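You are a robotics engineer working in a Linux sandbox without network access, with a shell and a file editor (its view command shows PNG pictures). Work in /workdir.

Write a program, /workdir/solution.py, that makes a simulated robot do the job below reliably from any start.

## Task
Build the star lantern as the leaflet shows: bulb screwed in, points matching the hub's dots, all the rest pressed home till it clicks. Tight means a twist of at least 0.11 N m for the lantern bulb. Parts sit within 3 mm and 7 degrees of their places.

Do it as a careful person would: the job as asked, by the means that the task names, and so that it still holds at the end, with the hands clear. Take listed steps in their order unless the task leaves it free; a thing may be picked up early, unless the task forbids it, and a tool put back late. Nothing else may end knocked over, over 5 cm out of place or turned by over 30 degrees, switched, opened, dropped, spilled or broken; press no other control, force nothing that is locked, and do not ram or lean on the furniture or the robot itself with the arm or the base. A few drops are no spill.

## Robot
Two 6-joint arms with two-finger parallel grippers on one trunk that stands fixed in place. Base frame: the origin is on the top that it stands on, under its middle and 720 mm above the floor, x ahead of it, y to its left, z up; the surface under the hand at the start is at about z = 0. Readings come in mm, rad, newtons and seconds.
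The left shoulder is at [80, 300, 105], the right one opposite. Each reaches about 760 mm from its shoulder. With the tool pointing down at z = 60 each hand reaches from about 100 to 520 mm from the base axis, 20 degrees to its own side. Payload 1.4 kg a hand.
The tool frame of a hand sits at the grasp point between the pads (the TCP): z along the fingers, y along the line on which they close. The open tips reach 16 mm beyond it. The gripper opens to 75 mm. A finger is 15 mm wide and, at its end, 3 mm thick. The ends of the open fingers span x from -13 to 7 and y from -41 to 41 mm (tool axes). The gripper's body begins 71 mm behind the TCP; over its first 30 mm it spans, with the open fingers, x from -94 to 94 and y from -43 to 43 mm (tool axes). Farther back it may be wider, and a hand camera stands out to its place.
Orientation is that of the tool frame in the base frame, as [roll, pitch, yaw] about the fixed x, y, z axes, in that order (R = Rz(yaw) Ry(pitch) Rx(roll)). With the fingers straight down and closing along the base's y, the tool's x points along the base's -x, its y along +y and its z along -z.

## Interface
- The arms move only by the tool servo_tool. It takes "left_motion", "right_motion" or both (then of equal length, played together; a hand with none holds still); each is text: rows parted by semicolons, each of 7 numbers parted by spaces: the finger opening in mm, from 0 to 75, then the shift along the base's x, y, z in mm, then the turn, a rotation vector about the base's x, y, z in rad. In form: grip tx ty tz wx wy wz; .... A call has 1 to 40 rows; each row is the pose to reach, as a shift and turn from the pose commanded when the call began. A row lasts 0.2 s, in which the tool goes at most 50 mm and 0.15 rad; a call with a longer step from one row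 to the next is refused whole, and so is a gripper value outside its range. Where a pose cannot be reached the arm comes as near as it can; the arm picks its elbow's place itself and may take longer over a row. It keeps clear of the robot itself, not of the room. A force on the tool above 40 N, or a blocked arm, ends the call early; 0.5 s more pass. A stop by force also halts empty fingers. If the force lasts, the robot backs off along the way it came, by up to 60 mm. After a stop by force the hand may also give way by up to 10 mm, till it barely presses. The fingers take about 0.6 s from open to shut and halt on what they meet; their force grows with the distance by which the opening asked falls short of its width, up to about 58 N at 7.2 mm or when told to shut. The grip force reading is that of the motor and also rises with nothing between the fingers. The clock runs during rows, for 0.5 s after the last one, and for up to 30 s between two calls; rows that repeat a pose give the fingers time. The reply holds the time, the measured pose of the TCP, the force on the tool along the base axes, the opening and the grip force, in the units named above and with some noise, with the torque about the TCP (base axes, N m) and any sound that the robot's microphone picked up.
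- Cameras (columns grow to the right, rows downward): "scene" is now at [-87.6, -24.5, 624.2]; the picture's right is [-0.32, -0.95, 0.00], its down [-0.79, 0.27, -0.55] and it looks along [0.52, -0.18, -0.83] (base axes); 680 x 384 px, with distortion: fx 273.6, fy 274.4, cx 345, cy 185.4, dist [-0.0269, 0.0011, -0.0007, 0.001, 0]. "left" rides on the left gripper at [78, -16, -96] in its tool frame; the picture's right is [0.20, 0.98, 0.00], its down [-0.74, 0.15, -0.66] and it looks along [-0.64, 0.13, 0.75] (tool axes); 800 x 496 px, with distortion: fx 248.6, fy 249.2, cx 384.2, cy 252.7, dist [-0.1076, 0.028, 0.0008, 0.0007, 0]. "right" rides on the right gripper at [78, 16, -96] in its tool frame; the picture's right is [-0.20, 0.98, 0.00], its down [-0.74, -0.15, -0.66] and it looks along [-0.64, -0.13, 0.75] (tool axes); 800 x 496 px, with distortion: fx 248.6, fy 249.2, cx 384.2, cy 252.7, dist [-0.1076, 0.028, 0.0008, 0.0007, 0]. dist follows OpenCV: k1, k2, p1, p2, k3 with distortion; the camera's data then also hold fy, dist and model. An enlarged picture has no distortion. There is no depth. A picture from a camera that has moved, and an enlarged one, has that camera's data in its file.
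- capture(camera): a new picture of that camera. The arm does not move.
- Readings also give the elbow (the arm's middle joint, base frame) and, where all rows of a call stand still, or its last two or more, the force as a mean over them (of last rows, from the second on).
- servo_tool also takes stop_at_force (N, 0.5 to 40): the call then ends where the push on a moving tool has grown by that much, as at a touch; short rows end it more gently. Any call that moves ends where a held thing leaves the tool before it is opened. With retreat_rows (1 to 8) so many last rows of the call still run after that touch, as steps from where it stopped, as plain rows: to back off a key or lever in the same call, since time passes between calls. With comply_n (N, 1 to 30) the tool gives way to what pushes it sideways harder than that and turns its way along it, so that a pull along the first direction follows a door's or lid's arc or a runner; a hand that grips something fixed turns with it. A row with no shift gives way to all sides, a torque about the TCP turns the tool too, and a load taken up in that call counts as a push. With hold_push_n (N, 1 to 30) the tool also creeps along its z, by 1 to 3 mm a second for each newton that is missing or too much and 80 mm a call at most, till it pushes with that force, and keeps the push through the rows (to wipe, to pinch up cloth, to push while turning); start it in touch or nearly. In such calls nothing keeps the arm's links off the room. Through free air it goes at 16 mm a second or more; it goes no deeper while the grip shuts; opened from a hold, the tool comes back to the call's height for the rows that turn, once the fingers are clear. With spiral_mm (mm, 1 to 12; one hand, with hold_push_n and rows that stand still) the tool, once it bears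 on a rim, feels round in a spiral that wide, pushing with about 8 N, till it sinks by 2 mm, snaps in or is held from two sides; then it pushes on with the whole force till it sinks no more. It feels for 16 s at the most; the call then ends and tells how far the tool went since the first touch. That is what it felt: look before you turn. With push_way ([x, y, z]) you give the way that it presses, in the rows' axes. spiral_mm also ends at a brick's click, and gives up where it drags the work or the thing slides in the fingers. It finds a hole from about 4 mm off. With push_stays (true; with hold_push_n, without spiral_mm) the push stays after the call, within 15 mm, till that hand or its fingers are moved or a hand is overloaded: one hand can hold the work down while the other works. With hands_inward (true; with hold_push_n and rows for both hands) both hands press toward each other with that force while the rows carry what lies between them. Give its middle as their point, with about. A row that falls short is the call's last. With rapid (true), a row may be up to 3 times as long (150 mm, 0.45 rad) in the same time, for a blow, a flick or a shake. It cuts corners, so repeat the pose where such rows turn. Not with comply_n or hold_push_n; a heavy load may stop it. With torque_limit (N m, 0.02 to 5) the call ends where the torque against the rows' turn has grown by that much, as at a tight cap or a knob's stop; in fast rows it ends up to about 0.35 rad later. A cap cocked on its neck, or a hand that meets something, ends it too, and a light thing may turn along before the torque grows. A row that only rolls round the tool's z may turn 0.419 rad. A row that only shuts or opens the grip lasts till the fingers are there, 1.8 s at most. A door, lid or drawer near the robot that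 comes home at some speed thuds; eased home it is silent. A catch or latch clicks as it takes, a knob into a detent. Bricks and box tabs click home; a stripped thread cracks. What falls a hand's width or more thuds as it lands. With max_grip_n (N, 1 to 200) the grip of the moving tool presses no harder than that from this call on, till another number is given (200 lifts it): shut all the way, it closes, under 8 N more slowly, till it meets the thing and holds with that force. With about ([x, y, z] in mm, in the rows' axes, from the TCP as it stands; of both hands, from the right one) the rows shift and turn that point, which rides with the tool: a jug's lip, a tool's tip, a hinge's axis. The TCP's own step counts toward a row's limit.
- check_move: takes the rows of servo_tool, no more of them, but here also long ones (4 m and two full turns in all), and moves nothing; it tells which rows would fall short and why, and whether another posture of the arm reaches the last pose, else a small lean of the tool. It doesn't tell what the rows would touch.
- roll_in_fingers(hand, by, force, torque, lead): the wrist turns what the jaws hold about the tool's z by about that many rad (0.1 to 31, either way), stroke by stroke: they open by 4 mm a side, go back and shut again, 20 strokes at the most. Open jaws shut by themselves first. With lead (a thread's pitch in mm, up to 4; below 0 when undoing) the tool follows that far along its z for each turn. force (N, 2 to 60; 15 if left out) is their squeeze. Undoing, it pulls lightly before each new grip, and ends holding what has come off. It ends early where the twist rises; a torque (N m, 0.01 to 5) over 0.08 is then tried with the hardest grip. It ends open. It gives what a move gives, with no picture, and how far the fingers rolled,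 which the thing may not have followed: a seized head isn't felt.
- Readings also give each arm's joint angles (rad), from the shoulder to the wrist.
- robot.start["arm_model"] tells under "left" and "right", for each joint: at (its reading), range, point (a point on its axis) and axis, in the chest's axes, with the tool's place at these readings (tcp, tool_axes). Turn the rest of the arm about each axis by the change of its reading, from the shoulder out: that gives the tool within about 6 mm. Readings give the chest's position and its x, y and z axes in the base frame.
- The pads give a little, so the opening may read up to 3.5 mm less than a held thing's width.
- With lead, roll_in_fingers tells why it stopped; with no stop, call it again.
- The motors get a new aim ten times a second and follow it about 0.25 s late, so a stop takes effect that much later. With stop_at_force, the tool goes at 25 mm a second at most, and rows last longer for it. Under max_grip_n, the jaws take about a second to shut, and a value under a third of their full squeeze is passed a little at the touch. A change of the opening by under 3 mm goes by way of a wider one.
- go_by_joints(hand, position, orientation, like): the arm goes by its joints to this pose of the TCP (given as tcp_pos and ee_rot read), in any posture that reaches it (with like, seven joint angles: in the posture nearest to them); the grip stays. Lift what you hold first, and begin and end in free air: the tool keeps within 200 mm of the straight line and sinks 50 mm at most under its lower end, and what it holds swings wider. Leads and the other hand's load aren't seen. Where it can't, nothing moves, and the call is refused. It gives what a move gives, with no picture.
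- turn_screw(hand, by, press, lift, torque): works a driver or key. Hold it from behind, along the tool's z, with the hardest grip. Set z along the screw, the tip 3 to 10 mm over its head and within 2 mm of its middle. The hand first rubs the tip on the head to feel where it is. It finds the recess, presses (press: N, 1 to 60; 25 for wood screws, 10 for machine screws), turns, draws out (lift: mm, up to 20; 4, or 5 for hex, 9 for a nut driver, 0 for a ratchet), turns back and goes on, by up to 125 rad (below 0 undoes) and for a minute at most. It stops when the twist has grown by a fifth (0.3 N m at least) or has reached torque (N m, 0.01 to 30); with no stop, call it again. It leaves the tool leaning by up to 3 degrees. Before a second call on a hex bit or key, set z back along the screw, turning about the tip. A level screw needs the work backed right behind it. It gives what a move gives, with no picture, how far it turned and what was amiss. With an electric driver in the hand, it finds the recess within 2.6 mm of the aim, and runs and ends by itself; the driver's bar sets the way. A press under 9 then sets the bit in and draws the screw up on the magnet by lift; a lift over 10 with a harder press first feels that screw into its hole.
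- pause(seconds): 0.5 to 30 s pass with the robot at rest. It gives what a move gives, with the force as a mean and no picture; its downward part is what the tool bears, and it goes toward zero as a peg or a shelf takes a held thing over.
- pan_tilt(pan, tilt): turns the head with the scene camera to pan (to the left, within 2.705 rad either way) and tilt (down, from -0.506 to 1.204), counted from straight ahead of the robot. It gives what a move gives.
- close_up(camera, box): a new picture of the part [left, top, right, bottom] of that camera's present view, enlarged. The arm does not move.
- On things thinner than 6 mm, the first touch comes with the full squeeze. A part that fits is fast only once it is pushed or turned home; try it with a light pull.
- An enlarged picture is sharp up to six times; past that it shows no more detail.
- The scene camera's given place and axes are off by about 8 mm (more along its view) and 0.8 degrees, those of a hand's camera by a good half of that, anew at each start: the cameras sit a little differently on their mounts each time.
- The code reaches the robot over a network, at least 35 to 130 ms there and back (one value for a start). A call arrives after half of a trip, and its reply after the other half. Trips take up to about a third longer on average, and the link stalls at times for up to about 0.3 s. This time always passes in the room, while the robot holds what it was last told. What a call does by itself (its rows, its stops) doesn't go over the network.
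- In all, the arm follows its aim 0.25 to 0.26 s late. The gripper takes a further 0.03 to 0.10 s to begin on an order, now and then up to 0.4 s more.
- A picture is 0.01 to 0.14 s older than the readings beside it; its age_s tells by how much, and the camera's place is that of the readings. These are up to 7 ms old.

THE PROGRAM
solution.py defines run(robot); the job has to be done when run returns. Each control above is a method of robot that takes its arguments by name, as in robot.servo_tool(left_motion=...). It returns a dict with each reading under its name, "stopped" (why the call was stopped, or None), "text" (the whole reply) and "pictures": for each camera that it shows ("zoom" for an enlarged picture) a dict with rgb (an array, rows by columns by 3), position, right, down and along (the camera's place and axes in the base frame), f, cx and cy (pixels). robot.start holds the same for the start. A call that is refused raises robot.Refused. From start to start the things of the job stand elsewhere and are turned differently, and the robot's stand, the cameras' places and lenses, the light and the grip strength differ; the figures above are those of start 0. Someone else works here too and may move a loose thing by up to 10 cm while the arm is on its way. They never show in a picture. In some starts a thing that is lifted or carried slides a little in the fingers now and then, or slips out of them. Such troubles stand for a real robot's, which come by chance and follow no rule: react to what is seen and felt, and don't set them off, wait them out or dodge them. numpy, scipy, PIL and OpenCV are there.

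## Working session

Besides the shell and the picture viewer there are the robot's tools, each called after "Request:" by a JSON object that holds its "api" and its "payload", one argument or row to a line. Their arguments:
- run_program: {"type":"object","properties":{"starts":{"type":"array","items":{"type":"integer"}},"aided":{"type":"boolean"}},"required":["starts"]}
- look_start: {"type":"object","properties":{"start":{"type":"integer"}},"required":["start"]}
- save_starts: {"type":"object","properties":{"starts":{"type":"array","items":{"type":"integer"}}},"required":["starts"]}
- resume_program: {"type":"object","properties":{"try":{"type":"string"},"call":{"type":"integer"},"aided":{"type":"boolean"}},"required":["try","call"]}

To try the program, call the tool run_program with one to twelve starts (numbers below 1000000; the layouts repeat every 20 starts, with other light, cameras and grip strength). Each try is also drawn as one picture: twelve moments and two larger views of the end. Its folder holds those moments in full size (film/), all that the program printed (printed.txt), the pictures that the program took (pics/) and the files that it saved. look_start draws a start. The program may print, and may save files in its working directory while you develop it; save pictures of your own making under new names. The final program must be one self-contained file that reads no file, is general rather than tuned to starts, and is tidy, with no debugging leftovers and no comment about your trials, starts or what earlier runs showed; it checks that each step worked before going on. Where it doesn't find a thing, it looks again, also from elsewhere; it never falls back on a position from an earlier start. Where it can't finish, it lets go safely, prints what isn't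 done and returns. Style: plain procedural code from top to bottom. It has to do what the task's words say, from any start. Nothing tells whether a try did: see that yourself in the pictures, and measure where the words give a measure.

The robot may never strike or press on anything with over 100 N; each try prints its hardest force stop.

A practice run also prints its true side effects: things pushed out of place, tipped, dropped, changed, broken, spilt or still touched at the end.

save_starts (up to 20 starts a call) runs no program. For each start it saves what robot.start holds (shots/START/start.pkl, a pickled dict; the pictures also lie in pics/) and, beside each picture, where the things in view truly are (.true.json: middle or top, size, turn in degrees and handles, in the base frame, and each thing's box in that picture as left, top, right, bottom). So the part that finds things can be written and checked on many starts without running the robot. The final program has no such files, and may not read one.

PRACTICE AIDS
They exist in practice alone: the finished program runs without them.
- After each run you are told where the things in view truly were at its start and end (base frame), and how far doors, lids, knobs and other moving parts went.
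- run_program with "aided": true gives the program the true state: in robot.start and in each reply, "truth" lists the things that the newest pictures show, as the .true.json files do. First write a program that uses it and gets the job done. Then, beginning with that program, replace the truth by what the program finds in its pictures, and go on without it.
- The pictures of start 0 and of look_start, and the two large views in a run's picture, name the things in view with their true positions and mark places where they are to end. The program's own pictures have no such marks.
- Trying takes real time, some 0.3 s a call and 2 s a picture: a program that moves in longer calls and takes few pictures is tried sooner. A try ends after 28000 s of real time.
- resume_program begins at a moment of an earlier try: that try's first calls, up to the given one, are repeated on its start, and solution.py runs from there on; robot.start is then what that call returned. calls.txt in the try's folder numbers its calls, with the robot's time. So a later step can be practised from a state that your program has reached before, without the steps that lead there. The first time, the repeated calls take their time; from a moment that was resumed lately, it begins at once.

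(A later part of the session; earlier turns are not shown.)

```bash
cd /workdir/dev; cat e_find.py f_plan.py
```

```text
from d_arm import *
# ---------------------------------------------------------------- finding things

KEY_COLOUR = {"hub": WHITE, "dome": WHITE, "ring": GOLD, "red point": RED, "green point": GREEN, "yellow point": GOLD,
              "tassel": PINK, "loop": GOLD, "battery": BLUE, "bulb": WHITE}
BLOB_SIZE = {"hub": 36, "dome": 26, "ring": 32, "red point": 17, "green point": 17, "yellow point": 17, "tassel": 9,
             "loop": 8, "battery": 5, "bulb": 7}
WAYS = {kind: ways_to_lie(kind) for kind in MESH}


def middle_of(kind, pose):
    return apply(pose, MIDDLE[kind])


def ground_at(job, place):
    local = apply(inv(hub_pose(job["cal"])), place)
    return BOARD_TOP * (((abs(local[..., 0] - 2) < 160) & (abs(local[..., 1]) < 380)) | (not job["hub_found"]))


def height_over_ground(job, kind, pose):
    points = apply(pose, MESH[kind]["points"])
    return float((points[:, 2] - ground_at(job, points)).min()) - on_stand(job, kind, middle_of(kind, pose))


def on_stand(job, kind, place):
    return 16.0 * (kind == "loop" and norm(apply(inv(hub_pose(job["cal"])), place)[:2] - [-107, -330]) < 30)


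def placed_meshes(job, but=None):
    """Meshes and poses (base frame) of the hub and of the known parts that no hand holds."""
    things = [(MESH[part["kind"]], pose_of(job, part)) for part in job["parts"] if part is not but and part["state"] != "held"]
    return things + [(HUB, hub_pose(job["cal"]))] * job["hub_found"]


def pose_of(job, part):
    """A loose part's pose is kept in the base frame, a held one's in the tool's and a mounted one's in the hub's."""
    if part["state"] == "held":
        return tool(job, part["hand"]) @ part["pose"]
    return hub_pose(job["cal"]) @ part["pose"] if part["state"] == "mounted" else part["pose"]


def finger_cover(job, view):
    if view["camera"] == "scene":
        return []
    return [(finger_mesh(gap(job, view["camera"])), tool(job, view["camera"]))]


def refit(view, mesh, pose, mm, degrees, covers=(), reaches=(14, 7, 4), axes=np.eye(4), about=(0, 0, 0)):
    """Fits a mesh near a pose (base frame). mm and degrees tell how far its point `about` may be off along the axes."""
    to_camera = inv(view["pose"])
    R = axes[:3, :3].T @ pose[:3, :3]
    A = np.block([[R, R @ np.cross(np.eye(3), about).T], [np.zeros((3, 3)), R]])
    T, quality, known = fit_pose(view, mesh, to_camera @ pose, A.T @ spread(mm, degrees) @ A, reaches,
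                                 [(other, to_camera @ U) for other, U in covers])
    dbg_fit(view, mesh, T, covers, quality)
    return view["pose"] @ T, quality, known


def match(view, kind, poses, reach, covers=(), level=True):
    """Slides the part's coloured outline, in each of the poses, over the picture by up to reach mm.
    Gives scores and poses, the best first. With level the poses keep their height, else their distance."""
    local = apply(inv(view["pose"]), middle_of(kind, poses[0]))
    if local[2] < 20:
        return []
    step, half = RADIUS[kind] / 26, 34
    pad = math.ceil(reach / step)
    aim = frame(turn=turn_between([0, 0, 1], local))
    f = norm(local) / step
    small, wide = [dict(f=f, centre=np.full(2, n - 0.5), size=np.full(2, 2 * n)) for n in (half, half + pad)]
    grid = np.arange(2 * (half + pad)) - (half + pad - 0.5)
    path = pixels(view, apply(aim, np.stack([*np.meshgrid(grid, grid), np.full((len(grid),) * 2, f)], -1))).astype(np.float32)
    to_camera = inv(view["pose"] @ aim)
    seen = ((path >= 0) & (path < view["size"])).all(-1)
    for other, U in covers:
        seen &= paint(wide, other, to_camera @ U, 1) == 0
    mesh = MESH[kind]
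    if "point" in kind:
        mesh = dict(mesh, colour=np.full(len(mesh["colour"]), KEY_COLOUR[kind]))
    maps = {colour: np.where(seen, read_at(view["maps"][colour], path), np.float32(0.3))
            for colour in np.unique(mesh["colour"]) if colour not in (DARK, METAL)}
    results = []
    for pose in poses:
        labels = paint(small, mesh, to_camera @ pose, 1)
        rim = (cv2.dilate(labels, np.ones((7, 7), np.uint8)) > 0) & (labels == 0)
        areas = {colour: max(1, np.count_nonzero(labels == colour)) for colour in maps}
        total = sum(area ** 0.7 for area in areas.values())
        score = sum(cv2.matchTemplate(maps[colour], ((labels == colour) / area - rim / max(1, rim.sum())).astype(np.float32),
                                      cv2.TM_CCORR) * area ** 0.7 / total for colour, area in areas.items())
        row, column = np.unravel_index(score.argmax(), score.shape)
        middle, eye = middle_of(kind, pose), view["pose"][:3, 3]
        ray = apply(inv(to_camera), apply(to_camera, middle) + np.array([column - pad, row - pad, 0]) * step) - eye
        if level and ray[2] < -1:
            ray *= (middle[2] - eye[2]) / ray[2]
        results.append((float(score.max()), shift(*(eye + ray - middle)) @ pose))
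    return sorted(results, key=lambda result: -result[0])


def laid_at(job, kind, place):
    return [shift(place[0], place[1], ground_at(job, place) + on_stand(job, kind, place)) @ way for way in WAYS[kind]]


def fit_resting(job, view, kind, pose, covers, reaches=(14, 7, 4), lateral=8.0):
    standing = kind in ("bulb", "battery") and pose[2, 2] > 0.9
    tilt = 1.0 if standing or kind == "hub" else 25.0 if kind == "tassel" else 8.0
    pose, quality, known = refit(view, MESH[kind], pose, (lateral, lateral, 2), (tilt, tilt, 2 if standing else 20), covers, reaches,
                                 about=MIDDLE[kind])
    ray = middle_of(kind, pose) - view["pose"][:3, 3]
    drop = np.clip(height_over_ground(job, kind, pose), -30, 30) * (1.0 if view["camera"] == "scene" else 0.5)
    return shift(*ray * drop / max(-ray[2], 0.3 * norm(ray))) @ pose, quality, known


def recognise(job, view, kind, place, reach, but=None):
    """Looks for a part that lies anyhow within reach of a place. Gives how sure that is, and the pose."""
    covers = finger_cover(job, view)
    best = 0.0, None
    expected = [but["pose"]] if but and norm(middle_of(kind, but["pose"]) - place) < 1 else []
    guesses = match(view, kind, expected + laid_at(job, kind, place), reach, covers)
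    if guesses and abs(ground_at(job, middle_of(kind, guesses[0][1])) - ground_at(job, place)) > 1:
        guesses = match(view, kind, laid_at(job, kind, middle_of(kind, guesses[0][1])), 15, covers)
    pixel = view["f"] / norm(np.asarray(place) - view["pose"][:3, 3])
    reaches = [int(np.clip(pixel * RADIUS[kind] * share, least, 30)) for share, least in ((0.2, 6), (0.1, 5), (0.03, 4))]
    near = [(mesh, U) for mesh, U in placed_meshes(job, but) if 25 < norm(U[:3, 3] - place) < 120]
    for score, pose in guesses[:5 if kind in ("tassel", "hub") else 2]:
        if score > max(0.3, guesses[0][0] - 0.15):
            pose, quality, _ = fit_resting(job, view, kind, pose, covers + near, reaches)
            if quality > best[0] and norm(middle_of(kind, pose) - middle_of(kind, guesses[0][1])) < 25:
                best = quality, pose
    if best[1] is None:
        return best
    score = match(view, kind, [best[1]], 1, covers)
    dbg_note("recognise", kind, "score %.2f %.2f quality %.2f" % (guesses[0][0], score[0][0], best[0]), middle_of(kind, best[1]).round(1))
    return math.sqrt(best[0] * max(0.0, score[0][0])), best[1]


def likely_places(job, view, kind, but=None):
    """Where the picture has unexplained patches of the part's colour and size."""
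    spacing = max(2.0, BLOB_SIZE[kind] / 4)
    xs, ys = np.meshgrid(np.arange(-40, 780, spacing), np.arange(-800, 800, spacing), indexing="ij")
    grid = np.stack([xs, ys, np.full(xs.shape, 6 + MIDDLE[kind][2])], -1)
    local = apply(inv(view["pose"]), grid)
    taken = np.zeros(view["size"][::-1], np.uint8)
    for mesh, U in placed_meshes(job, but) + finger_cover(job, view):
        paint(view, mesh, inv(view["pose"]) @ U, 1, taken)
    colour = view["maps"][KEY_COLOUR[kind]] * (cv2.dilate(taken, np.ones((5, 5), np.uint8)) == 0)
    path = pixels(view, local)
    inside = ((path >= 0) & (path < view["size"])).all(-1) & (local[..., 2] > 20)
    top = read_at(colour, path) * inside
    near, far = [cv2.GaussianBlur(top, (0, 0), k * BLOB_SIZE[kind] / spacing) for k in (0.7, 1.6)]
    strength = near - far
    peaks = (strength >= cv2.dilate(strength, np.ones((7, 7)))) & (strength > 0.12)
    places = grid[peaks][np.argsort(-strength[peaks])]
    if job["hub_found"]:
        places = [place for place in places if open_ground(apply(inv(hub_pose(job["cal"])), place))]
    return places[:8]


def open_ground(place):
    """Whether a part can lie at this place (hub's frame)."""
    x, y, _ = place
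    return x < FAR_WALL and abs(y) < SIDE_WALL and not any(x0 + 8 < x and y0 + 8 < y < y1 - 8 for x0, y0, y1 in (LEAFLET, SHIRT))


def missing(job, kind):
    return sum(step == kind for step, _ in STEPS) - sum(part["kind"] == kind for part in job["parts"])


def find_in(job, view, kind, but=None):
    """Parts of a kind in a view that are not known yet, each checked in an enlarged picture."""
    guesses = [match(view, kind, laid_at(job, kind, place)[::2 if kind == "tassel" else 1], 0.5 * RADIUS[kind] + 5, finger_cover(job, view))
               for place in likely_places(job, view, kind, but)]
    for score, pose in sorted((guess[0] for guess in guesses if guess), key=lambda guess: -guess[0])[:4]:
        place = middle_of(kind, pose)
        known = [middle_of(part["kind"], pose_of(job, part)) for part in job["parts"] if part is not but and part["kind"] == kind]
        if score < 0.4 or any(norm(other - place) < 0.8 * RADIUS[kind] * (kind != "tassel") + 2 for other in known):
            continue
        close = look(job, view["camera"], place, RADIUS[kind] + 15)
        sure, pose = recognise(job, close, kind, place, 12, but) if close else (0, None)
        if sure > 0.5 and all(norm(other - middle_of(kind, pose)) > 10 for other in known):
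            yield pose


def take_stock(job, view):
    for kind in KEY_COLOUR:
        if view and missing(job, kind) > 0:
            for pose in find_in(job, view, kind):
                job["parts"].append(dict(kind=kind, pose=pose, state="loose"))
                if not missing(job, kind):
                    break
from e_find import *
# ---------------------------------------------------------------- grasps

def finger_back(z):
    return np.interp(z, [-58, -40, -12, 16], [-75, -51, -26.5, -5])


def fan(kind, centre, width, depth, floor, pitches, steepest, axes=np.eye(4), slack=0):
    """Grasps that close on one pair of faces, pitched about the closing line. The tips pass the centre by depth. Those
    pitched by steepest at most may mount the part, and keep above floor. Grasps with the same key hold the part alike;
    slack is a lean that the part follows as the pads close."""
    grasps = []
    for side in (0,) if kind in ROUND else (0, 180):
        for pitch in pitches:
            hold = shift(*centre) @ axes @ spin("z", side) @ spin("y", pitch) @ DOWN @ shift(-1, 0, depth - 16)
            final = abs(pitch) <= steepest
            if final:
                hold = shift(z=max(0.0, floor - apply(hold, [[-5, 0, 16], [7, 0, 16]])[:, 2].min())) @ hold
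            x, y, z = apply(inv(hold), MESH[kind]["points"]).T
            if ((abs(y) > width / 2 + 1.2) & (z < 16) & (x < 8) & (x > finger_back(z))).any():
                continue
            for turn in range(0, 360, 15) if kind in ROUND else [0]:
                for lean in {0, slack, -slack}:
                    pose = spin("z", turn) @ hold
                    leaning = turned(pose, axes[:3, 0] * math.radians(lean), centre)
                    grasps.append(dict(key=(width, side, pitch), hold=pose, tool=leaning, width=width, final=final, lean=lean,
                                       centre=apply(inv(pose), centre)))
    return grasps


GRASPS = {kind: fan(kind, (5.5, 0, 10), 54, 4.5, 5.5, (0, -12, 12, -24, 24, -34, 34), 25, slack=7)
          for kind in ("red point", "yellow point", "green point")}
GRASPS["bulb"] = fan("bulb", (0, 0, 21), 18, 5, 14, (0, -15, 15, -30, 30, -45, 45, -55, 55), 0)
GRASPS["battery"] = fan("battery", (0, 0, 22), 12, 5, 16, (0, -15, 15, -30, 30, -45, 45, -55, 55), 30)
GRASPS["ring"] = fan("ring", (0, 0, 13), 71.2, 6, 6, (0, -15, 15, -30, 30), 30)
GRASPS["dome"] = fan("dome", (0, 0, 51.5), 17.4, 4.5, 47, (0, -15, 15, -30, 30), 30)
GRASPS["loop"] = fan("loop", (0, 0, 5.5), 13.7, 3, 2.5, (0, -15, 15, -30, 30), 30, slack=8)
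GRASPS["tassel"] = (fan("tassel", (0, 0, 5.5), 13.7, 3, 2.5, range(-180, 180, 12), 36, slack=12) +
                    fan("tassel", (0, 0, 5), 9.2, 3, 0, range(-180, 180, 12), -1, spin("x", 90), slack=12))

# ---------------------------------------------------------------- room to move

CELL, CORNER, TALL = 2.0, np.array([-400.0, -1000.0]), 2000.0
FOLDED = np.array([0.0, -0.25, 1.75, 1.35, math.pi / 2, 0.0])


@functools.lru_cache(maxsize=None)
def gripper_points(hand, width, opening, margin):
    """Points on the gripper, grown by a margin, and in the space that its fingers sweep between two openings."""
    def span(a, b, step):
        return np.linspace(a, b, 2 + int((b - a) / step))

    points = []
    for z in (16, 11, 5, -3, -12, -22, -33, -45):
        more = margin + 0.06 * (16 - z)
        thick = np.interp(z, [-58, -40, -12, 16], [27, 16.9, 6.3, 2.2])
        points += [(x, s * y, z) for x in span(finger_back(z) - more, 7 + more, 9) for s in (-1, 1)
                   for y in span(width / 2 + 1, opening / 2 + thick + more, 9)]
    more = margin + 3
    side = opening / 2 + 40 + more
    points += [(x, y, z) for x in span(-105 - more, 7 + more, 20) for y in span(-side, side, 20) for z in (-58 + more, -100)]
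    points += [(78 + x, 16 * MIRROR[hand] + y, -96 + z) for x in (-45, -20, 0, 20 + more) for y in (-20 - more, 0, 20 + more)
               for z in (-20, 15 + more)]
    points += [(-44 + 45 * math.cos(a), 45 * math.sin(a), z) for a in np.arange(8) * math.pi / 4 for z in (-130, -200)]
    return np.array(points)


def height_map(job, hand, but=None):
    """The height of whatever a hand has to keep above, cell by cell."""
    H = hub_pose(job["cal"])
    patches = []
    for mesh, U in placed_meshes(job, but) + [(BOARD, H)]:
        corners = apply(U, mesh["points"])[mesh["quads"]]
        patches += zip(corners[:, :, 2].max(1), corners)

    def block(x0, x1, y0, y1, top, T=H):
        patches.append((top, apply(T, [[x0, y0, 0], [x1, y0, 0], [x1, y1, 0], [x0, y1, 0]])))

    for k in range(20):
        block(LEAFLET[0] + 4.8 * k, FAR_WALL, *LEAFLET[1:], 13.3 * (k + 1))
    for inset, top in ((0, 25), (25, 50), (50, 75)):
        block(SHIRT[0] + inset, FAR_WALL, SHIRT[1] + inset / 2, SHIRT[2] - inset / 2, top)
    block(FAR_WALL, 1500, -1500, 1500, TALL)
    block(-1500, 1500, -1500, -SIDE_WALL, TALL)
    block(-1500, 1500, SIDE_WALL + 100, 1500, TALL)
    block(-400, 62, -55, 55, TALL, np.eye(4))
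    for arm in HANDS:
        at = shift(*shoulder(arm))
        block(-36, 36, -101, 101, 6, at)
        patches += [(top, apply(at, [[r * math.cos(a), r * math.sin(a), 0] for a in np.arange(12) * math.pi / 6])) for r, top in ((45, 150),)]
        if arm != hand and "parking" in job[arm]:
            block(-110, 300, -85, 85, TALL, at @ spin("z", math.degrees(job[arm]["parking"][0])))
    heights = np.zeros((1000, 700), np.float32)
    for top, corners in sorted(patches, key=lambda patch: patch[0]):
        cv2.fillConvexPoly(heights, np.round((corners[:, :2] - CORNER) / CELL * 8).astype(np.int32), float(top), shift=3)
    return heights


def clearance(heights, points):
    column, row = np.clip(np.round((points[:, :2] - CORNER) / CELL).astype(int), 0, [699, 999]).T
    return float((points[:, 2] - heights[row, column]).min())


def off_upper_arm(hand, q, points):
    """The least distance of points from the arm's own upper link."""
    out = np.array([math.cos(q[0]), math.sin(q[0]), 0])
    along = out * math.sin(q[1]) + [0, 0, math.cos(q[1])]
    relative = points - shoulder(hand) - 20 * out
    return float(np.linalg.norm(relative - np.clip(relative @ along, 0, UPPER_ARM)[:, None] * along, axis=1).min())


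def rate_pose(job, hand, T, width, heights):
    """How awkward it is to bring the fingers to T round a thing of this width. Gives the cost, the pose (raised
    a little if the tips would touch the ground) and the opening; or None if it can't be done."""
    lean = angle(T[:3, 2], [0, 0, -1])
    if lean > 75:
        return None
    tips = apply(T, [[x, s * (width / 2 + 5), 16] for x in (-5, 7) for s in (-1, 1)])
    lift = max(0.0, 2.0 - (tips[:, 2] - ground_at(job, tips)).min())
    T = shift(z=lift) @ T
    q = true_joints(hand, T, job["cal"]) if lift < 4 else None
    if joint_room(q) < 0.05:
        return None
    room = min(joint_room(q), joint_room(true_joints(hand, shift(z=35) @ T, job["cal"])) + 0.03)
    for extra, slack, margin in ((0, 8, 5), (1.5, 5, 2.5), (4, 3, 1)) if room > 0.05 else ():
        opening = min(75.0, width + 2 * slack)
        points = apply(T, gripper_points(hand, width, opening, margin))
        if clearance(heights, points) > 0 and off_upper_arm(hand, q, points) > 36:
            failed = sum(6 for arm, U in job["failures"] if arm == hand and norm((U - T)[:3] * [40, 40, 40, 1]) < 25)
            return extra + 4 * max(0.0, 1 - room / 0.3) + 0.5 * lift + lean / 15 + failed, T, opening
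    return None


def best_grasps(job, kind, pose, maps, mounting=False):
    """For each hand and way to hold the part at this pose: the cheapest grasp."""
    table = {}
    for hand in HANDS:
        if norm(pose[:2, 3] - shoulder(hand)[:2]) > 720:
            continue
        for grasp in GRASPS[kind]:
            if (mounting and (grasp["lean"] or not grasp["final"])) or pose[2, :3] @ grasp["tool"][:3, 2] > -0.25:
                continue
            rated = rate_pose(job, hand, pose @ grasp["tool"], grasp["width"], maps[hand])
            if rated:
                choice = dict(grasp, hand=hand, cost=rated[0] + abs(grasp["lean"]) / 6, goal=rated[1], opening=rated[2], part=pose)
                if choice["cost"] < table.get((hand, grasp["key"]), dict(cost=math.inf))["cost"]:
                    table[hand, grasp["key"]] = choice
    return table


def resting_places(job, kind, heights):
    """Poses on free, flat spots where a part may be put down to be taken anew."""
    free = []
    reach = int((min(RADIUS[kind], 45) + 22) / CELL)
    for x in range(130, 540, 25):
        for y in range(-550, 551, 25):
            column, row = ((np.array([x, y]) - CORNER) / CELL).astype(int)
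            patch = heights[row - reach:row + reach, column - reach:column + reach]
            if np.ptp(patch) < 1 and patch.max() < 10 and norm(hub_pose(job["cal"])[:2, 3] - [x, y]) > 130:
                free.append((x, y, float(patch.max())))
    spots = []
    for wish in ((300, 0), (200, 0), (400, 0), (300, -130), (300, 130), (380, -300), (380, 300), (480, -150), (480, 150)):
        left = [spot for spot in free if all(math.dist(spot, other) > 60 for other in spots)]
        spots += [min(left, key=lambda spot: math.dist(spot[:2], wish))] if left else []
    attitudes = [spin("y", 90), spin("y", 8)] if kind == "tassel" else [np.eye(4)]
    return [shift(*spot) @ resting(kind, spin("z", yaw) @ attitude) for spot in spots for attitude in attitudes
            for yaw in ([0] if kind in ROUND else range(0, 360, 30))]


def plan(job, part, seat):
    """The next grasp on a loose part, and where to take the part: to its seat or, if no one grasp serves for both, to a
    resting place on the way. None if there is no way."""
    kind = part["kind"]
    maps = {hand: height_map(job, hand, part) for hand in HANDS}
    picks = best_grasps(job, kind, part["pose"], maps)
    onward = {key: (put["cost"], put, True) for key, put in best_grasps(job, kind, hub_pose(job["cal"]) @ seat, maps, True).items()}

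    def cheapest(table):
        return min(((table[key]["cost"] + onward[key][0], key) for key in table if key in onward), default=(math.inf, None))

    if picks and cheapest(picks)[0] > 11:
        tables = [best_grasps(job, kind, pose, maps) for pose in resting_places(job, kind, np.minimum(*maps.values()))]
        for table in tables * 2:
            rest = cheapest(table)[0] + 7
            for key, put in table.items():
                if not put["lean"] and put["cost"] + rest < onward.get(key, [math.inf])[0]:
                    onward[key] = put["cost"] + rest, put, False
    cost, key = cheapest(picks)
    return key and dict(cost=cost, pick=picks[key], put=onward[key][1], mounts=onward[key][2])


def raised(job, hand, T, height):
    """T lifted by as much of the height as the arm can reach."""
    for lift in np.linspace(height, 0, 8):
        if joint_room(true_joints(hand, shift(z=lift) @ T, job["cal"])) > 0.03:
            break
    return shift(z=lift) @ T


def route(job, hand, goal, heights, load=np.zeros((0, 3))):
    """Joint angles along a free way to the goal (joint angles): straight, or higher up, or by the folded posture."""
    cal, start = job["cal"], joints(job, hand)
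    opening = 5.0 * math.ceil(max(gap(job, hand), job[hand]["grip"]) / 5)
    points = np.vstack([gripper_points(hand, opening, opening, 10), load])

    def above(q, height):
        T = true_tool(hand, q, cal)
        top = raised(job, hand, T, max(0.0, height - T[2, 3]))[2, 3] - T[2, 3]
        return [q] + [true_joints(hand, shift(z=z) @ T, cal) for z in np.linspace(0, top, 5)[1:] if top > 1]

    def worst(path):
        fine = np.vstack([np.linspace(a, b, 2 + int(np.abs(b - a).max() / 0.05)) for a, b in zip(path, path[1:])])
        return min(clearance(heights, apply(true_tool(hand, q, cal), points)) for q in fine)

    ways = []
    for height, fold in ((0, False), (90, False), (115, False), (145, False), (115, True), (145, True)):
        up, down = above(start, height), above(goal, height)[::-1]
        between = [np.r_[q[0], FOLDED[1:5], q[5]] for q in (up[-1], down[0])] * fold
        ways.append((worst([up[-1], *between, down[0]]), up[1:] + between + down))
        if ways[-1][0] > 12:
            break
    room, path = max(ways, key=lambda way: way[0])
    return path if room > -3 else None


def choose_parking(job, hand):
    """The folded posture, swung as far outward as the room allows."""
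    heights = height_map(job, hand)
    for swing in np.arange(1.2, -0.5, -0.1):
        q = FOLDED + [-MIRROR[hand] * swing, 0, 0, 0, 0, 0]
        if clearance(heights, apply(tool_at(hand, q), gripper_points(hand, 75, 75, 35))) > 0:
            break
    return q
```

```bash
cd /workdir/dev; cat g_skills.py h_main.py
```

```text
from f_plan import *
# ---------------------------------------------------------------- going places

def held_part(job, hand):
    return next((part for part in job["parts"] if part["state"] == "held" and part["hand"] == hand), None)


def miss(job, hand, T):
    """How far the fingertips are from where T wants them, a turn counting as it would at 40 mm."""
    now = tool(job, hand)
    return norm(apply(now, [0, 0, 12]) - apply(T, [0, 0, 12])) + 40 * norm(turn_of(T @ inv(now)))


def move_to(job, hand, T, grip=None, tolerance=2.0, tries=1, mm=25.0):
    """Goes straight to T, and makes up for what is missing so many times."""
    path = line_to(job, hand, T)
    if path is None or not glide(job, hand, path, grip, mm):
        return False
    for _ in range(tries):
        if not tolerance < miss(job, hand, T) < 12 or not glide(job, hand, path[-1:]):
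            break
    dbg_note("moved, off by", (tool(job, hand)[:3, 3] - T[:3, 3]).round(1), np.degrees(turn_of(tool(job, hand) @ inv(T))).round(1))
    return miss(job, hand, T) < 8


def rise(job, hand, height, grip=None):
    path = line_to(job, hand, raised(job, hand, tool(job, hand), height))
    return path is not None and glide(job, hand, path, grip, 20.0)


def travel(job, hand, goal, grip=None):
    """Takes the hand, with what it holds, by a free way to the goal (joint angles)."""
    part = held_part(job, hand)
    load = apply(part["pose"], MESH[part["kind"]]["points"]) if part else np.zeros((0, 3))
    path = None if goal is None else route(job, hand, goal, height_map(job, hand), load)
    if path is None or not glide(job, hand, path, grip):
        dbg_note("no way", hand, goal, path is None)
        return False
    return np.abs(joints(job, hand) - goal).max() < 0.06


def park(job, hand):
    goal = job[hand]["parking"]
    return np.abs(joints(job, hand) - goal).max() < 0.08 or travel(job, hand, goal)


def call_on(job, hand):
    """Gets the other hand out of this one's way."""
    return park(job, HANDS[hand == "left"])


# ---------------------------------------------------------------- calibrating and searching

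def star_mesh(job):
    return join(HUB, *(moved(MESH[part["kind"]], part["pose"]) for part in job["parts"] if part["state"] == "mounted"))


def find_hub(job):
    for place in ((330, -130), (330, 130), (330, -330), (330, 330), (200, 0), (480, 0)):
        for pose in find_in(job, scene_view(job, (*place, 0), 640), "hub"):
            view = look(job, "scene", pose[:3, 3], 80)
            fits = [fit_resting(job, view, "hub", pose @ spin("z", 72 * k), ()) for k in range(5)]
            pose, _, known = max(fits, key=lambda fit: fit[1])
            job["cal"][HUB_PLACE] = *pose[:2, 3], math.radians(yaw_of(pose))
            job["hub_found"] = True
            pose, _, known = refit(view, HUB, pose, 15, 1)
            learn_from_hub(job, view, inv(view["pose"]) @ pose, known)
            return True
    return False


def sight_fingers(job, hand):
    """Learns how the hand's camera sits, from where it sees the fingers."""
    mesh, half = finger_mesh(gap(job, hand)), gap(job, hand) / 2
    view = look(job, hand, apply(tool(job, hand), [[x, y, z] for x, z in ((0, 16), (7, -30)) for y in (-half, half)]), 18)
    to_camera = inv(view["pose"]) @ tool(job, hand)
    guesses = [frame(np.array(offset)) @ to_camera for offset in [(0, 0, 0)] + [(x, y, 0) for x in (-4, 4) for y in (-4, 4)]]
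    stiff = spread(8, 0.8)
    seen, quality, known = max((fit_pose(view, mesh, T, stiff, (30, 16, 8, 4), prior=to_camera) for T in guesses), key=lambda fit: fit[1])
    dbg_fit(view, mesh, seen, (), quality)
    if quality > 0.3:
        learn(job, view, lambda cal: inv(camera_pose(view, cal)) @ true_tool(hand, view["joints"], cal), seen, known, False)
    dbg_note("fingers", hand, "%.2f" % quality, job["cal"][SEAT[hand]][:3].round(1), np.degrees(job["cal"][SEAT[hand]][3:]).round(2))
    return quality > 0.3


def sight_hub(job, hand):
    """Learns the arm's errors from where its camera sees the hub."""
    H = hub_pose(job["cal"])
    view = look(job, hand, H[:3, 3], 95)
    covers = finger_cover(job, view) if view else []
    for _, pose in match(view, "hub", [H], 50, covers, level=False) if view else ():
        pose, quality, known = refit(view, HUB, pose, 10, 4, covers, (24, 14, 7, 4))
        dbg_note("hub", hand, "%.2f" % quality, (pose[:3, 3] - H[:3, 3]).round(1), np.degrees(turn_of(pose @ inv(H))).round(1))
        if quality > 0.45:
            learn_from_hub(job, view, inv(view["pose"]) @ pose, known)
            return True
    return False


def viewpoint(job, hand, place, bearing, lean, back):
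    """Joint angles from which the hand's camera sees a place from behind the fingers. bearing counts from the way in
    which the place lies from the shoulder; the hand stays back by so much, or by more if it can't reach."""
    heights = height_map(job, hand)
    way = place[:2] - shoulder(hand)[:2]
    heading = math.degrees(math.atan2(way[1], way[0]))
    for short in range(0, 300, 20):
        T = (shift(place[0], place[1], 115) @ spin("z", heading) @ shift(-short) @ spin("y", -lean) @ spin("z", bearing) @
             shift(-back) @ DOWN)
        q = true_joints(hand, T, job["cal"])
        points = apply(T, gripper_points(hand, 75, 75, 25))
        if joint_room(q) > 0.08 and clearance(heights, points) > 15 and off_upper_arm(hand, q, points) > 40:
            return q
    return None


def calibrate(job, hand):
    call_on(job, hand)
    sights = 0
    for k, (bearing, lean, back) in enumerate(((0, 20, 40), (60, 10, 20), (-60, 10, 20), (0, 0, 150), (-25, 30, 0), (25, 5, 80))):
        if sights < 4 and travel(job, hand, viewpoint(job, hand, hub_pose(job["cal"])[:3, 3], bearing, lean, back), 30 if k % 2 else 70):
            if k < 2 or not job[hand]["seen"]:
                job[hand]["seen"] |= sight_fingers(job, hand)
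            sights += sight_hub(job, hand)
    return sights >= 2 and job[hand]["seen"]


def search(job, kinds):
    """Looks over the table, with the head and then with the hands, till no part of these kinds is missing."""
    def done():
        return not any(missing(job, kind) > 0 for kind in kinds)

    H = hub_pose(job["cal"])
    for hand in HANDS:
        park(job, hand)
    for x, y in ((90, -170), (90, 230), (-170, -170), (-170, 230), (0, -430), (0, 470), (-250, -450), (280, 330)):
        if not done():
            take_stock(job, scene_view(job, apply(H, [x, y, 0]), 620))
    for back, bearing in ((130, 0), (40, 45), (40, -45)):
        for x, y in ((0, -350), (-100, -500), (120, -480), (-280, -480), (-200, -250), (110, -170), (0, 400), (-200, 350), (200, 300), (-200, 0)):
            place = apply(H, [x, y, 0])
            hand = min(HANDS, key=lambda arm: norm(place - shoulder(arm)))
            if not done() and call_on(job, hand) and travel(job, hand, viewpoint(job, hand, place, bearing, 10, back)):
                take_stock(job, look(job, hand, place, 170))
    return done()


# ---------------------------------------------------------------- taking a part

SQUEEZE = 30


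def sight_loose(job, hand, part):
    """Finds a loose part anew from above it. One that is not near its place any more is forgotten."""
    kind, place = part["kind"], middle_of(part["kind"], part["pose"])
    view = look(job, hand, place, RADIUS[kind] + 22)
    sure, pose = recognise(job, view, kind, place, 20, part) if view else (0, None)
    if sure < 0.5:
        view = look(job, hand, place, RADIUS[kind] + 130)
        pose = next(find_in(job, view, kind, part), None) if view else None
    if pose is None:
        job["parts"] = [other for other in job["parts"] if other is not part]
        return False
    part["pose"] = pose
    return True


def take(job, part, grasp):
    """Grips a loose part and lifts it. Gives False if it isn't in the hand; what was seen of it is then noted."""
    hand, kind, planned = grasp["hand"], part["kind"], part["pose"]
    above = raised(job, hand, grasp["goal"], 55)
    if not (call_on(job, hand) and travel(job, hand, true_joints(hand, above, job["cal"]), grasp["opening"])):
        job["failures"].append((hand, grasp["goal"]))
        return False
    if not sight_loose(job, hand, part):
        return False
    change = part["pose"] @ inv(planned)
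    rated = rate_pose(job, hand, part["pose"] @ grasp["tool"], grasp["width"], height_map(job, hand, part))
    dbg_note("seen from above", kind, (middle_of(kind, part["pose"]) - middle_of(kind, planned)).round(1), np.degrees(turn_of(change)).round(1))
    if rated is None or norm(turn_of(change)) > 0.25 or norm(rated[1][:3, 3] - grasp["goal"][:3, 3]) > 20:
        return False
    hold = inv(part["pose"]) @ rated[1]
    for height in (CLEAR_OF[kind], 0, 0):
        goal = shift(z=height) @ part["pose"] @ hold
        if not move_to(job, hand, goal, rated[2], tries=2):
            break
        view = look(job, hand, middle_of(kind, part["pose"]), RADIUS[kind] + 8)
        pose, quality, _ = fit_resting(job, view, kind, part["pose"], finger_cover(job, view), (20, 10, 5), 3.0)
        if quality < 0.3:
            break
        part["pose"] = pose
        off = apply(inv(tool(job, hand)) @ shift(z=height) @ pose @ hold, grasp["centre"]) - grasp["centre"]
        dbg_note("approach", height, "quality %.2f" % quality, "off", off.round(1))
        if height == 0 and (np.abs(off) < [2.2, 3.0, 1.8]).all():
            return grip(job, hand, part, grasp)
    else:
        if move_to(job, hand, part["pose"] @ hold):
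            return grip(job, hand, part, grasp)
    job["failures"].append((hand, grasp["goal"]))
    rise(job, hand, 45)
    return False


CLEAR_OF = {"bulb": 24, "battery": 17, "red point": 17, "yellow point": 17, "green point": 17, "ring": 18, "dome": 18,
            "tassel": 15, "loop": 13}


def grip(job, hand, part, grasp):
    seen = inv(tool(job, hand)) @ part["pose"]
    set_grip(job, hand, 0, max_grip_n=SQUEEZE)
    dbg_note("gripped", part["kind"], gap(job, hand), job["reading"][hand + "_grasp_force"])
    if not -4 < gap(job, hand) - grasp["width"] < 2.5:
        set_grip(job, hand, grasp["opening"])
        job["failures"].append((hand, grasp["goal"]))
        rise(job, hand, 45)
        return False
    centre = apply(grasp["hold"], grasp["centre"])
    at = apply(seen, centre)
    across = seen[:3, :3] @ grasp["hold"][:3, 1]
    if part["kind"] in ROUND:
        axis = seen[:3, 2]
        turn = turn_between(axis, axis * [1, 0, 1])
    else:
        turn = turn_between(across, [0, 1, 0])
    pose = shift(y=-at[1]) @ turned(seen, turn, at)
    part.update(state="held", hand=hand, pose=pose, gripped=pose, centre=centre, width=gap(job, hand))
    rise(job, hand, 45)
    return still_held(job, part)


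def lose(job, part):
    job["parts"] = [other for other in job["parts"] if other is not part]
    set_grip(job, part["hand"], 40 if part["width"] < 30 else 75)
    return False


def still_held(job, part):
    return gap(job, part["hand"]) > part["width"] - 4 or lose(job, part)


def sight_held(job, view, part):
    """Finds how the part sits in the fingers."""
    kind, T = part["kind"], tool(job, part["hand"])
    covers = finger_cover(job, view)
    pose, quality, _ = refit(view, MESH[kind], T @ part["gripped"], (2, 0.6, 1.5), (0.8, 2.5, 0.8), covers, (20, 10, 5), T, part["centre"])
    if quality < 0.4:
        at = apply(T @ part["gripped"], part["centre"])
        guesses = [turned(T @ part["gripped"], T[:3, 1] * a, at) for a in np.radians([0, -10, 10, -20, 20, -35, 35])]
        for _, guess in match(view, kind, guesses, 15, covers, level=False)[:2]:
            slid, better, _ = refit(view, MESH[kind], guess, (6, 1, 6), (1, 10, 1), covers, (24, 12, 6, 4), T, part["centre"])
            if better > quality + 0.1:
                pose, quality, part["gripped"] = slid, better, inv(T) @ slid
    part["pose"] = inv(T) @ pose if quality > 0.25 else part["pose"]
    change = part["pose"] @ inv(part["gripped"])
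    at = apply(part["gripped"], part["centre"])
    dbg_note("held", kind, "%.2f" % quality, (apply(change, at) - at).round(1), np.degrees(turn_of(change)).round(1))
    return quality > 0.25


def let_go(job, part, opening):
    hand = part["hand"]
    pose = pose_of(job, part)
    set_grip(job, hand, opening)
    part.update(state="loose", pose=pose)
    rise(job, hand, 40)


def put_down(job, part, put, goal):
    """Sets the held part down so that it rests at the goal."""
    hand, kind = part["hand"], part["kind"]
    if not travel(job, hand, true_joints(hand, raised(job, hand, goal @ inv(part["pose"]), 40), job["cal"])) or not still_held(job, part):
        return False
    sight_held(job, look(job, hand, middle_of(kind, pose_of(job, part)), RADIUS[kind] + 10), part)
    move_to(job, hand, shift(z=4) @ goal @ inv(part["pose"]))
    move_to(job, hand, shift(z=-1.5) @ goal @ inv(part["pose"]), tries=0, mm=8.0)
    let_go(job, part, put["opening"])
    return True


# ---------------------------------------------------------------- mounting a part

ENTRY = {"bulb": 9.3, "battery": 10, "red point": 7.5, "yellow point": 7.5, "green point": 7.5, "ring": 9, "dome": 16.5,
         "tassel": 6, "loop": 6}
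OVER = {"ring": 42, "dome": 40, "battery": 42}


def joint_of(kind):
    """The point of a part that has to meet its seat."""
    return np.array([-9.3, 0, 5.3] if "point" in kind else [0, 0, 0], float)


def sight_seat(job, hand, part, seat):
    """Sees the part and the star in one picture. Gives the star's pose, or None."""
    kind, H = part["kind"], hub_pose(job["cal"])
    own = apply(pose_of(job, part), MESH[kind]["points"][::3])
    view = look(job, hand, np.vstack([own, apply(H @ seat, joint_of(kind)) + [[x, y, 0] for x in (-28, 28) for y in (-28, 28)]]), 5)
    if view is None or (part["state"] == "held" and not sight_held(job, view, part)):
        return None
    star = star_mesh(job)
    covers = finger_cover(job, view) + [(MESH[kind], pose_of(job, part))]
    pose, quality, known = refit(view, star, job[hand].get("star_shift", np.eye(4)) @ H, 3, 0.6, covers, (24, 12, 6, 4), about=apply(seat, joint_of(kind)))
    dbg_note("star", "%.2f" % quality, (pose[:3, 3] - H[:3, 3]).round(1), np.degrees(turn_of(pose @ inv(H))).round(1))
    if quality < 0.35:
        return None
    return pose


def off_seat(job, part, star, seat):
    """How far a part is from its seat: the shift of its joint in the hub's axes, and the turn in degrees."""
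    pose, point = inv(star) @ pose_of(job, part), joint_of(part["kind"])
    turn = turn_between(seat[:3, 2], pose[:3, 2]) if part["kind"] in ROUND else turn_of(pose @ inv(seat))
    return apply(pose, point) - apply(seat, point), np.degrees(turn)


def line_up(job, part, seat):
    """Brings the held part just over its seat, by sight."""
    hand, kind = part["hand"], part["kind"]
    star = hub_pose(job["cal"])
    above = raised(job, hand, star @ seat @ inv(part["pose"]), OVER.get(kind, 35))
    if not travel(job, hand, true_joints(hand, above, job["cal"])) or not still_held(job, part):
        return None
    for k in range(5):
        star = sight_seat(job, hand, part, seat)
        if star is None:
            return None
        off, turn = off_seat(job, part, star, seat)
        dbg_note("line up", kind, off.round(2), turn.round(1))
        if k and norm(off[:2]) < 0.5 + 0.15 * k and norm(turn) < 2 and off[2] < ENTRY[kind] + 6:
            break
        move_to(job, hand, star @ shift(z=ENTRY[kind] + 3) @ seat @ inv(part["pose"]), tolerance=1.0, tries=1)
    return star


def press(job, hand, force, **options):
    before = tool(job, hand)
    play_rows(job, hand, [joints(job, hand) + job[hand]["lead"]] * 6, hold_push_n=force, push_way=[0, 0, -1], **options)
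    job[hand]["lead"] = np.zeros(6)
    dbg_note("pressed", (tool(job, hand)[:3, 3] - before[:3, 3]).round(1))


def mount(job, part, put, seat):
    hand, kind = part["hand"], part["kind"]
    for attempt in range(2):
        star = line_up(job, part, seat)
        if star is None:
            return False
        clicks = job["clicks"]
        press(job, hand, 8 if kind == "bulb" else 15, spiral_mm=3)
        star = sight_seat(job, hand, part, seat)
        if star is not None:
            off, turn = off_seat(job, part, star, seat)
            dbg_note("after press", kind, off.round(2), turn.round(1), job["clicks"] - clicks)
            if off[2] < ENTRY[kind] - 2 or job["clicks"] > clicks:
                break
        rise(job, hand, 20)
    if kind == "bulb":
        for _ in range(3):
            take_reading(job, job["robot"].roll_in_fingers(hand=hand, by=12, force=15, torque=0.14, lead=1.5))
            job[hand].update(grip=gap(job, hand), lead=np.zeros(6))
            if "twist" in job["reading"]["text"] or job["reading"]["stopped"]:
                break
    elif job["clicks"] == clicks:
        press(job, hand, 25)
    let_go(job, part, put["opening"])
    H = hub_pose(job["cal"])
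    view = look(job, hand, apply(H @ seat, MIDDLE[kind]), RADIUS[kind] + 35)
    star, _, _ = refit(view, star_mesh(job), H, 3, 0.6, finger_cover(job, view) + [(MESH[kind], H @ seat)], (24, 12, 6, 4))
    part["pose"], quality, _ = refit(view, MESH[kind], star @ seat, 3, 3, finger_cover(job, view) + [(star_mesh(job), star)], (24, 12, 6, 4))
    dbg_note("RESULT", kind, "%.2f" % quality, *(v.round(2) for v in off_seat(job, part, star, seat)), "clicks", job["clicks"] - clicks)
    part.update(state="mounted", pose=seat)
    return True
from g_skills import *
# ---------------------------------------------------------------- the job

def fit_step(job, kind, seat):
    """Does one step of the leaflet."""
    for _ in range(8):
        if not any(part["kind"] == kind and part["state"] == "loose" for part in job["parts"]):
            search(job, [kind])
        plans = [(plan(job, part, seat), part) for part in job["parts"] if part["kind"] == kind and part["state"] == "loose"]
        plans = [(way, part) for way, part in plans if way]
        if not plans:
            return False
        way, part = min(plans, key=lambda pair: pair[0]["cost"])
        pick, put = way["pick"], way["put"]
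        dbg_note("PLAN", kind, pick["hand"], pick["key"], pick["lean"], "%.1f" % way["cost"], way["mounts"], put["part"][:3, 3].round())
        if not take(job, part, pick):
            continue
        symmetry = put["hold"] @ inv(pick["hold"])
        if way["mounts"]:
            if mount(job, part, put, seat @ symmetry):
                return True
        else:
            put_down(job, part, put, put["part"] @ symmetry)
        if part["state"] == "held":
            return False
    return False


def begin(robot):
    start = robot.start
    job = dict(robot=robot, reading=start, clicks=0, cal=np.zeros(41), doubts=first_doubts(), hub_found=False, parts=[],
               failures=[], scene_pose=given_pose(start["pictures"]["scene"]))
    for hand in HANDS:
        job[hand] = dict(grip=min(75.0, gap(job, hand)), lead=np.zeros(6), seen=False,
                         mount=inv(read_pose(start, hand)) @ given_pose(start["pictures"][hand]))
    return job


def prepare(job):
    if not find_hub(job):
        return "the hub was not found"
    parking = {hand: choose_parking(job, hand) for hand in HANDS}
    for hand in HANDS:
        travel(job, hand, parking[hand])
    for hand in HANDS:
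        job[hand]["parking"] = parking[hand]
    for hand in HANDS:
        if not calibrate(job, hand):
            return "the %s hand's camera did not find the hub" % hand
    search(job, KEY_COLOUR)
    return None


def run(robot):
    job = begin(robot)
    trouble = prepare(job)
    for kind, seat in STEPS if trouble is None else ():
        if not fit_step(job, kind, seat):
            trouble = "the %s and what follows it are not in place" % kind
            break
    for hand in HANDS if job["hub_found"] else ():
        park(job, hand)
    print("Not done: " + trouble if trouble else "The lantern is built.")
```

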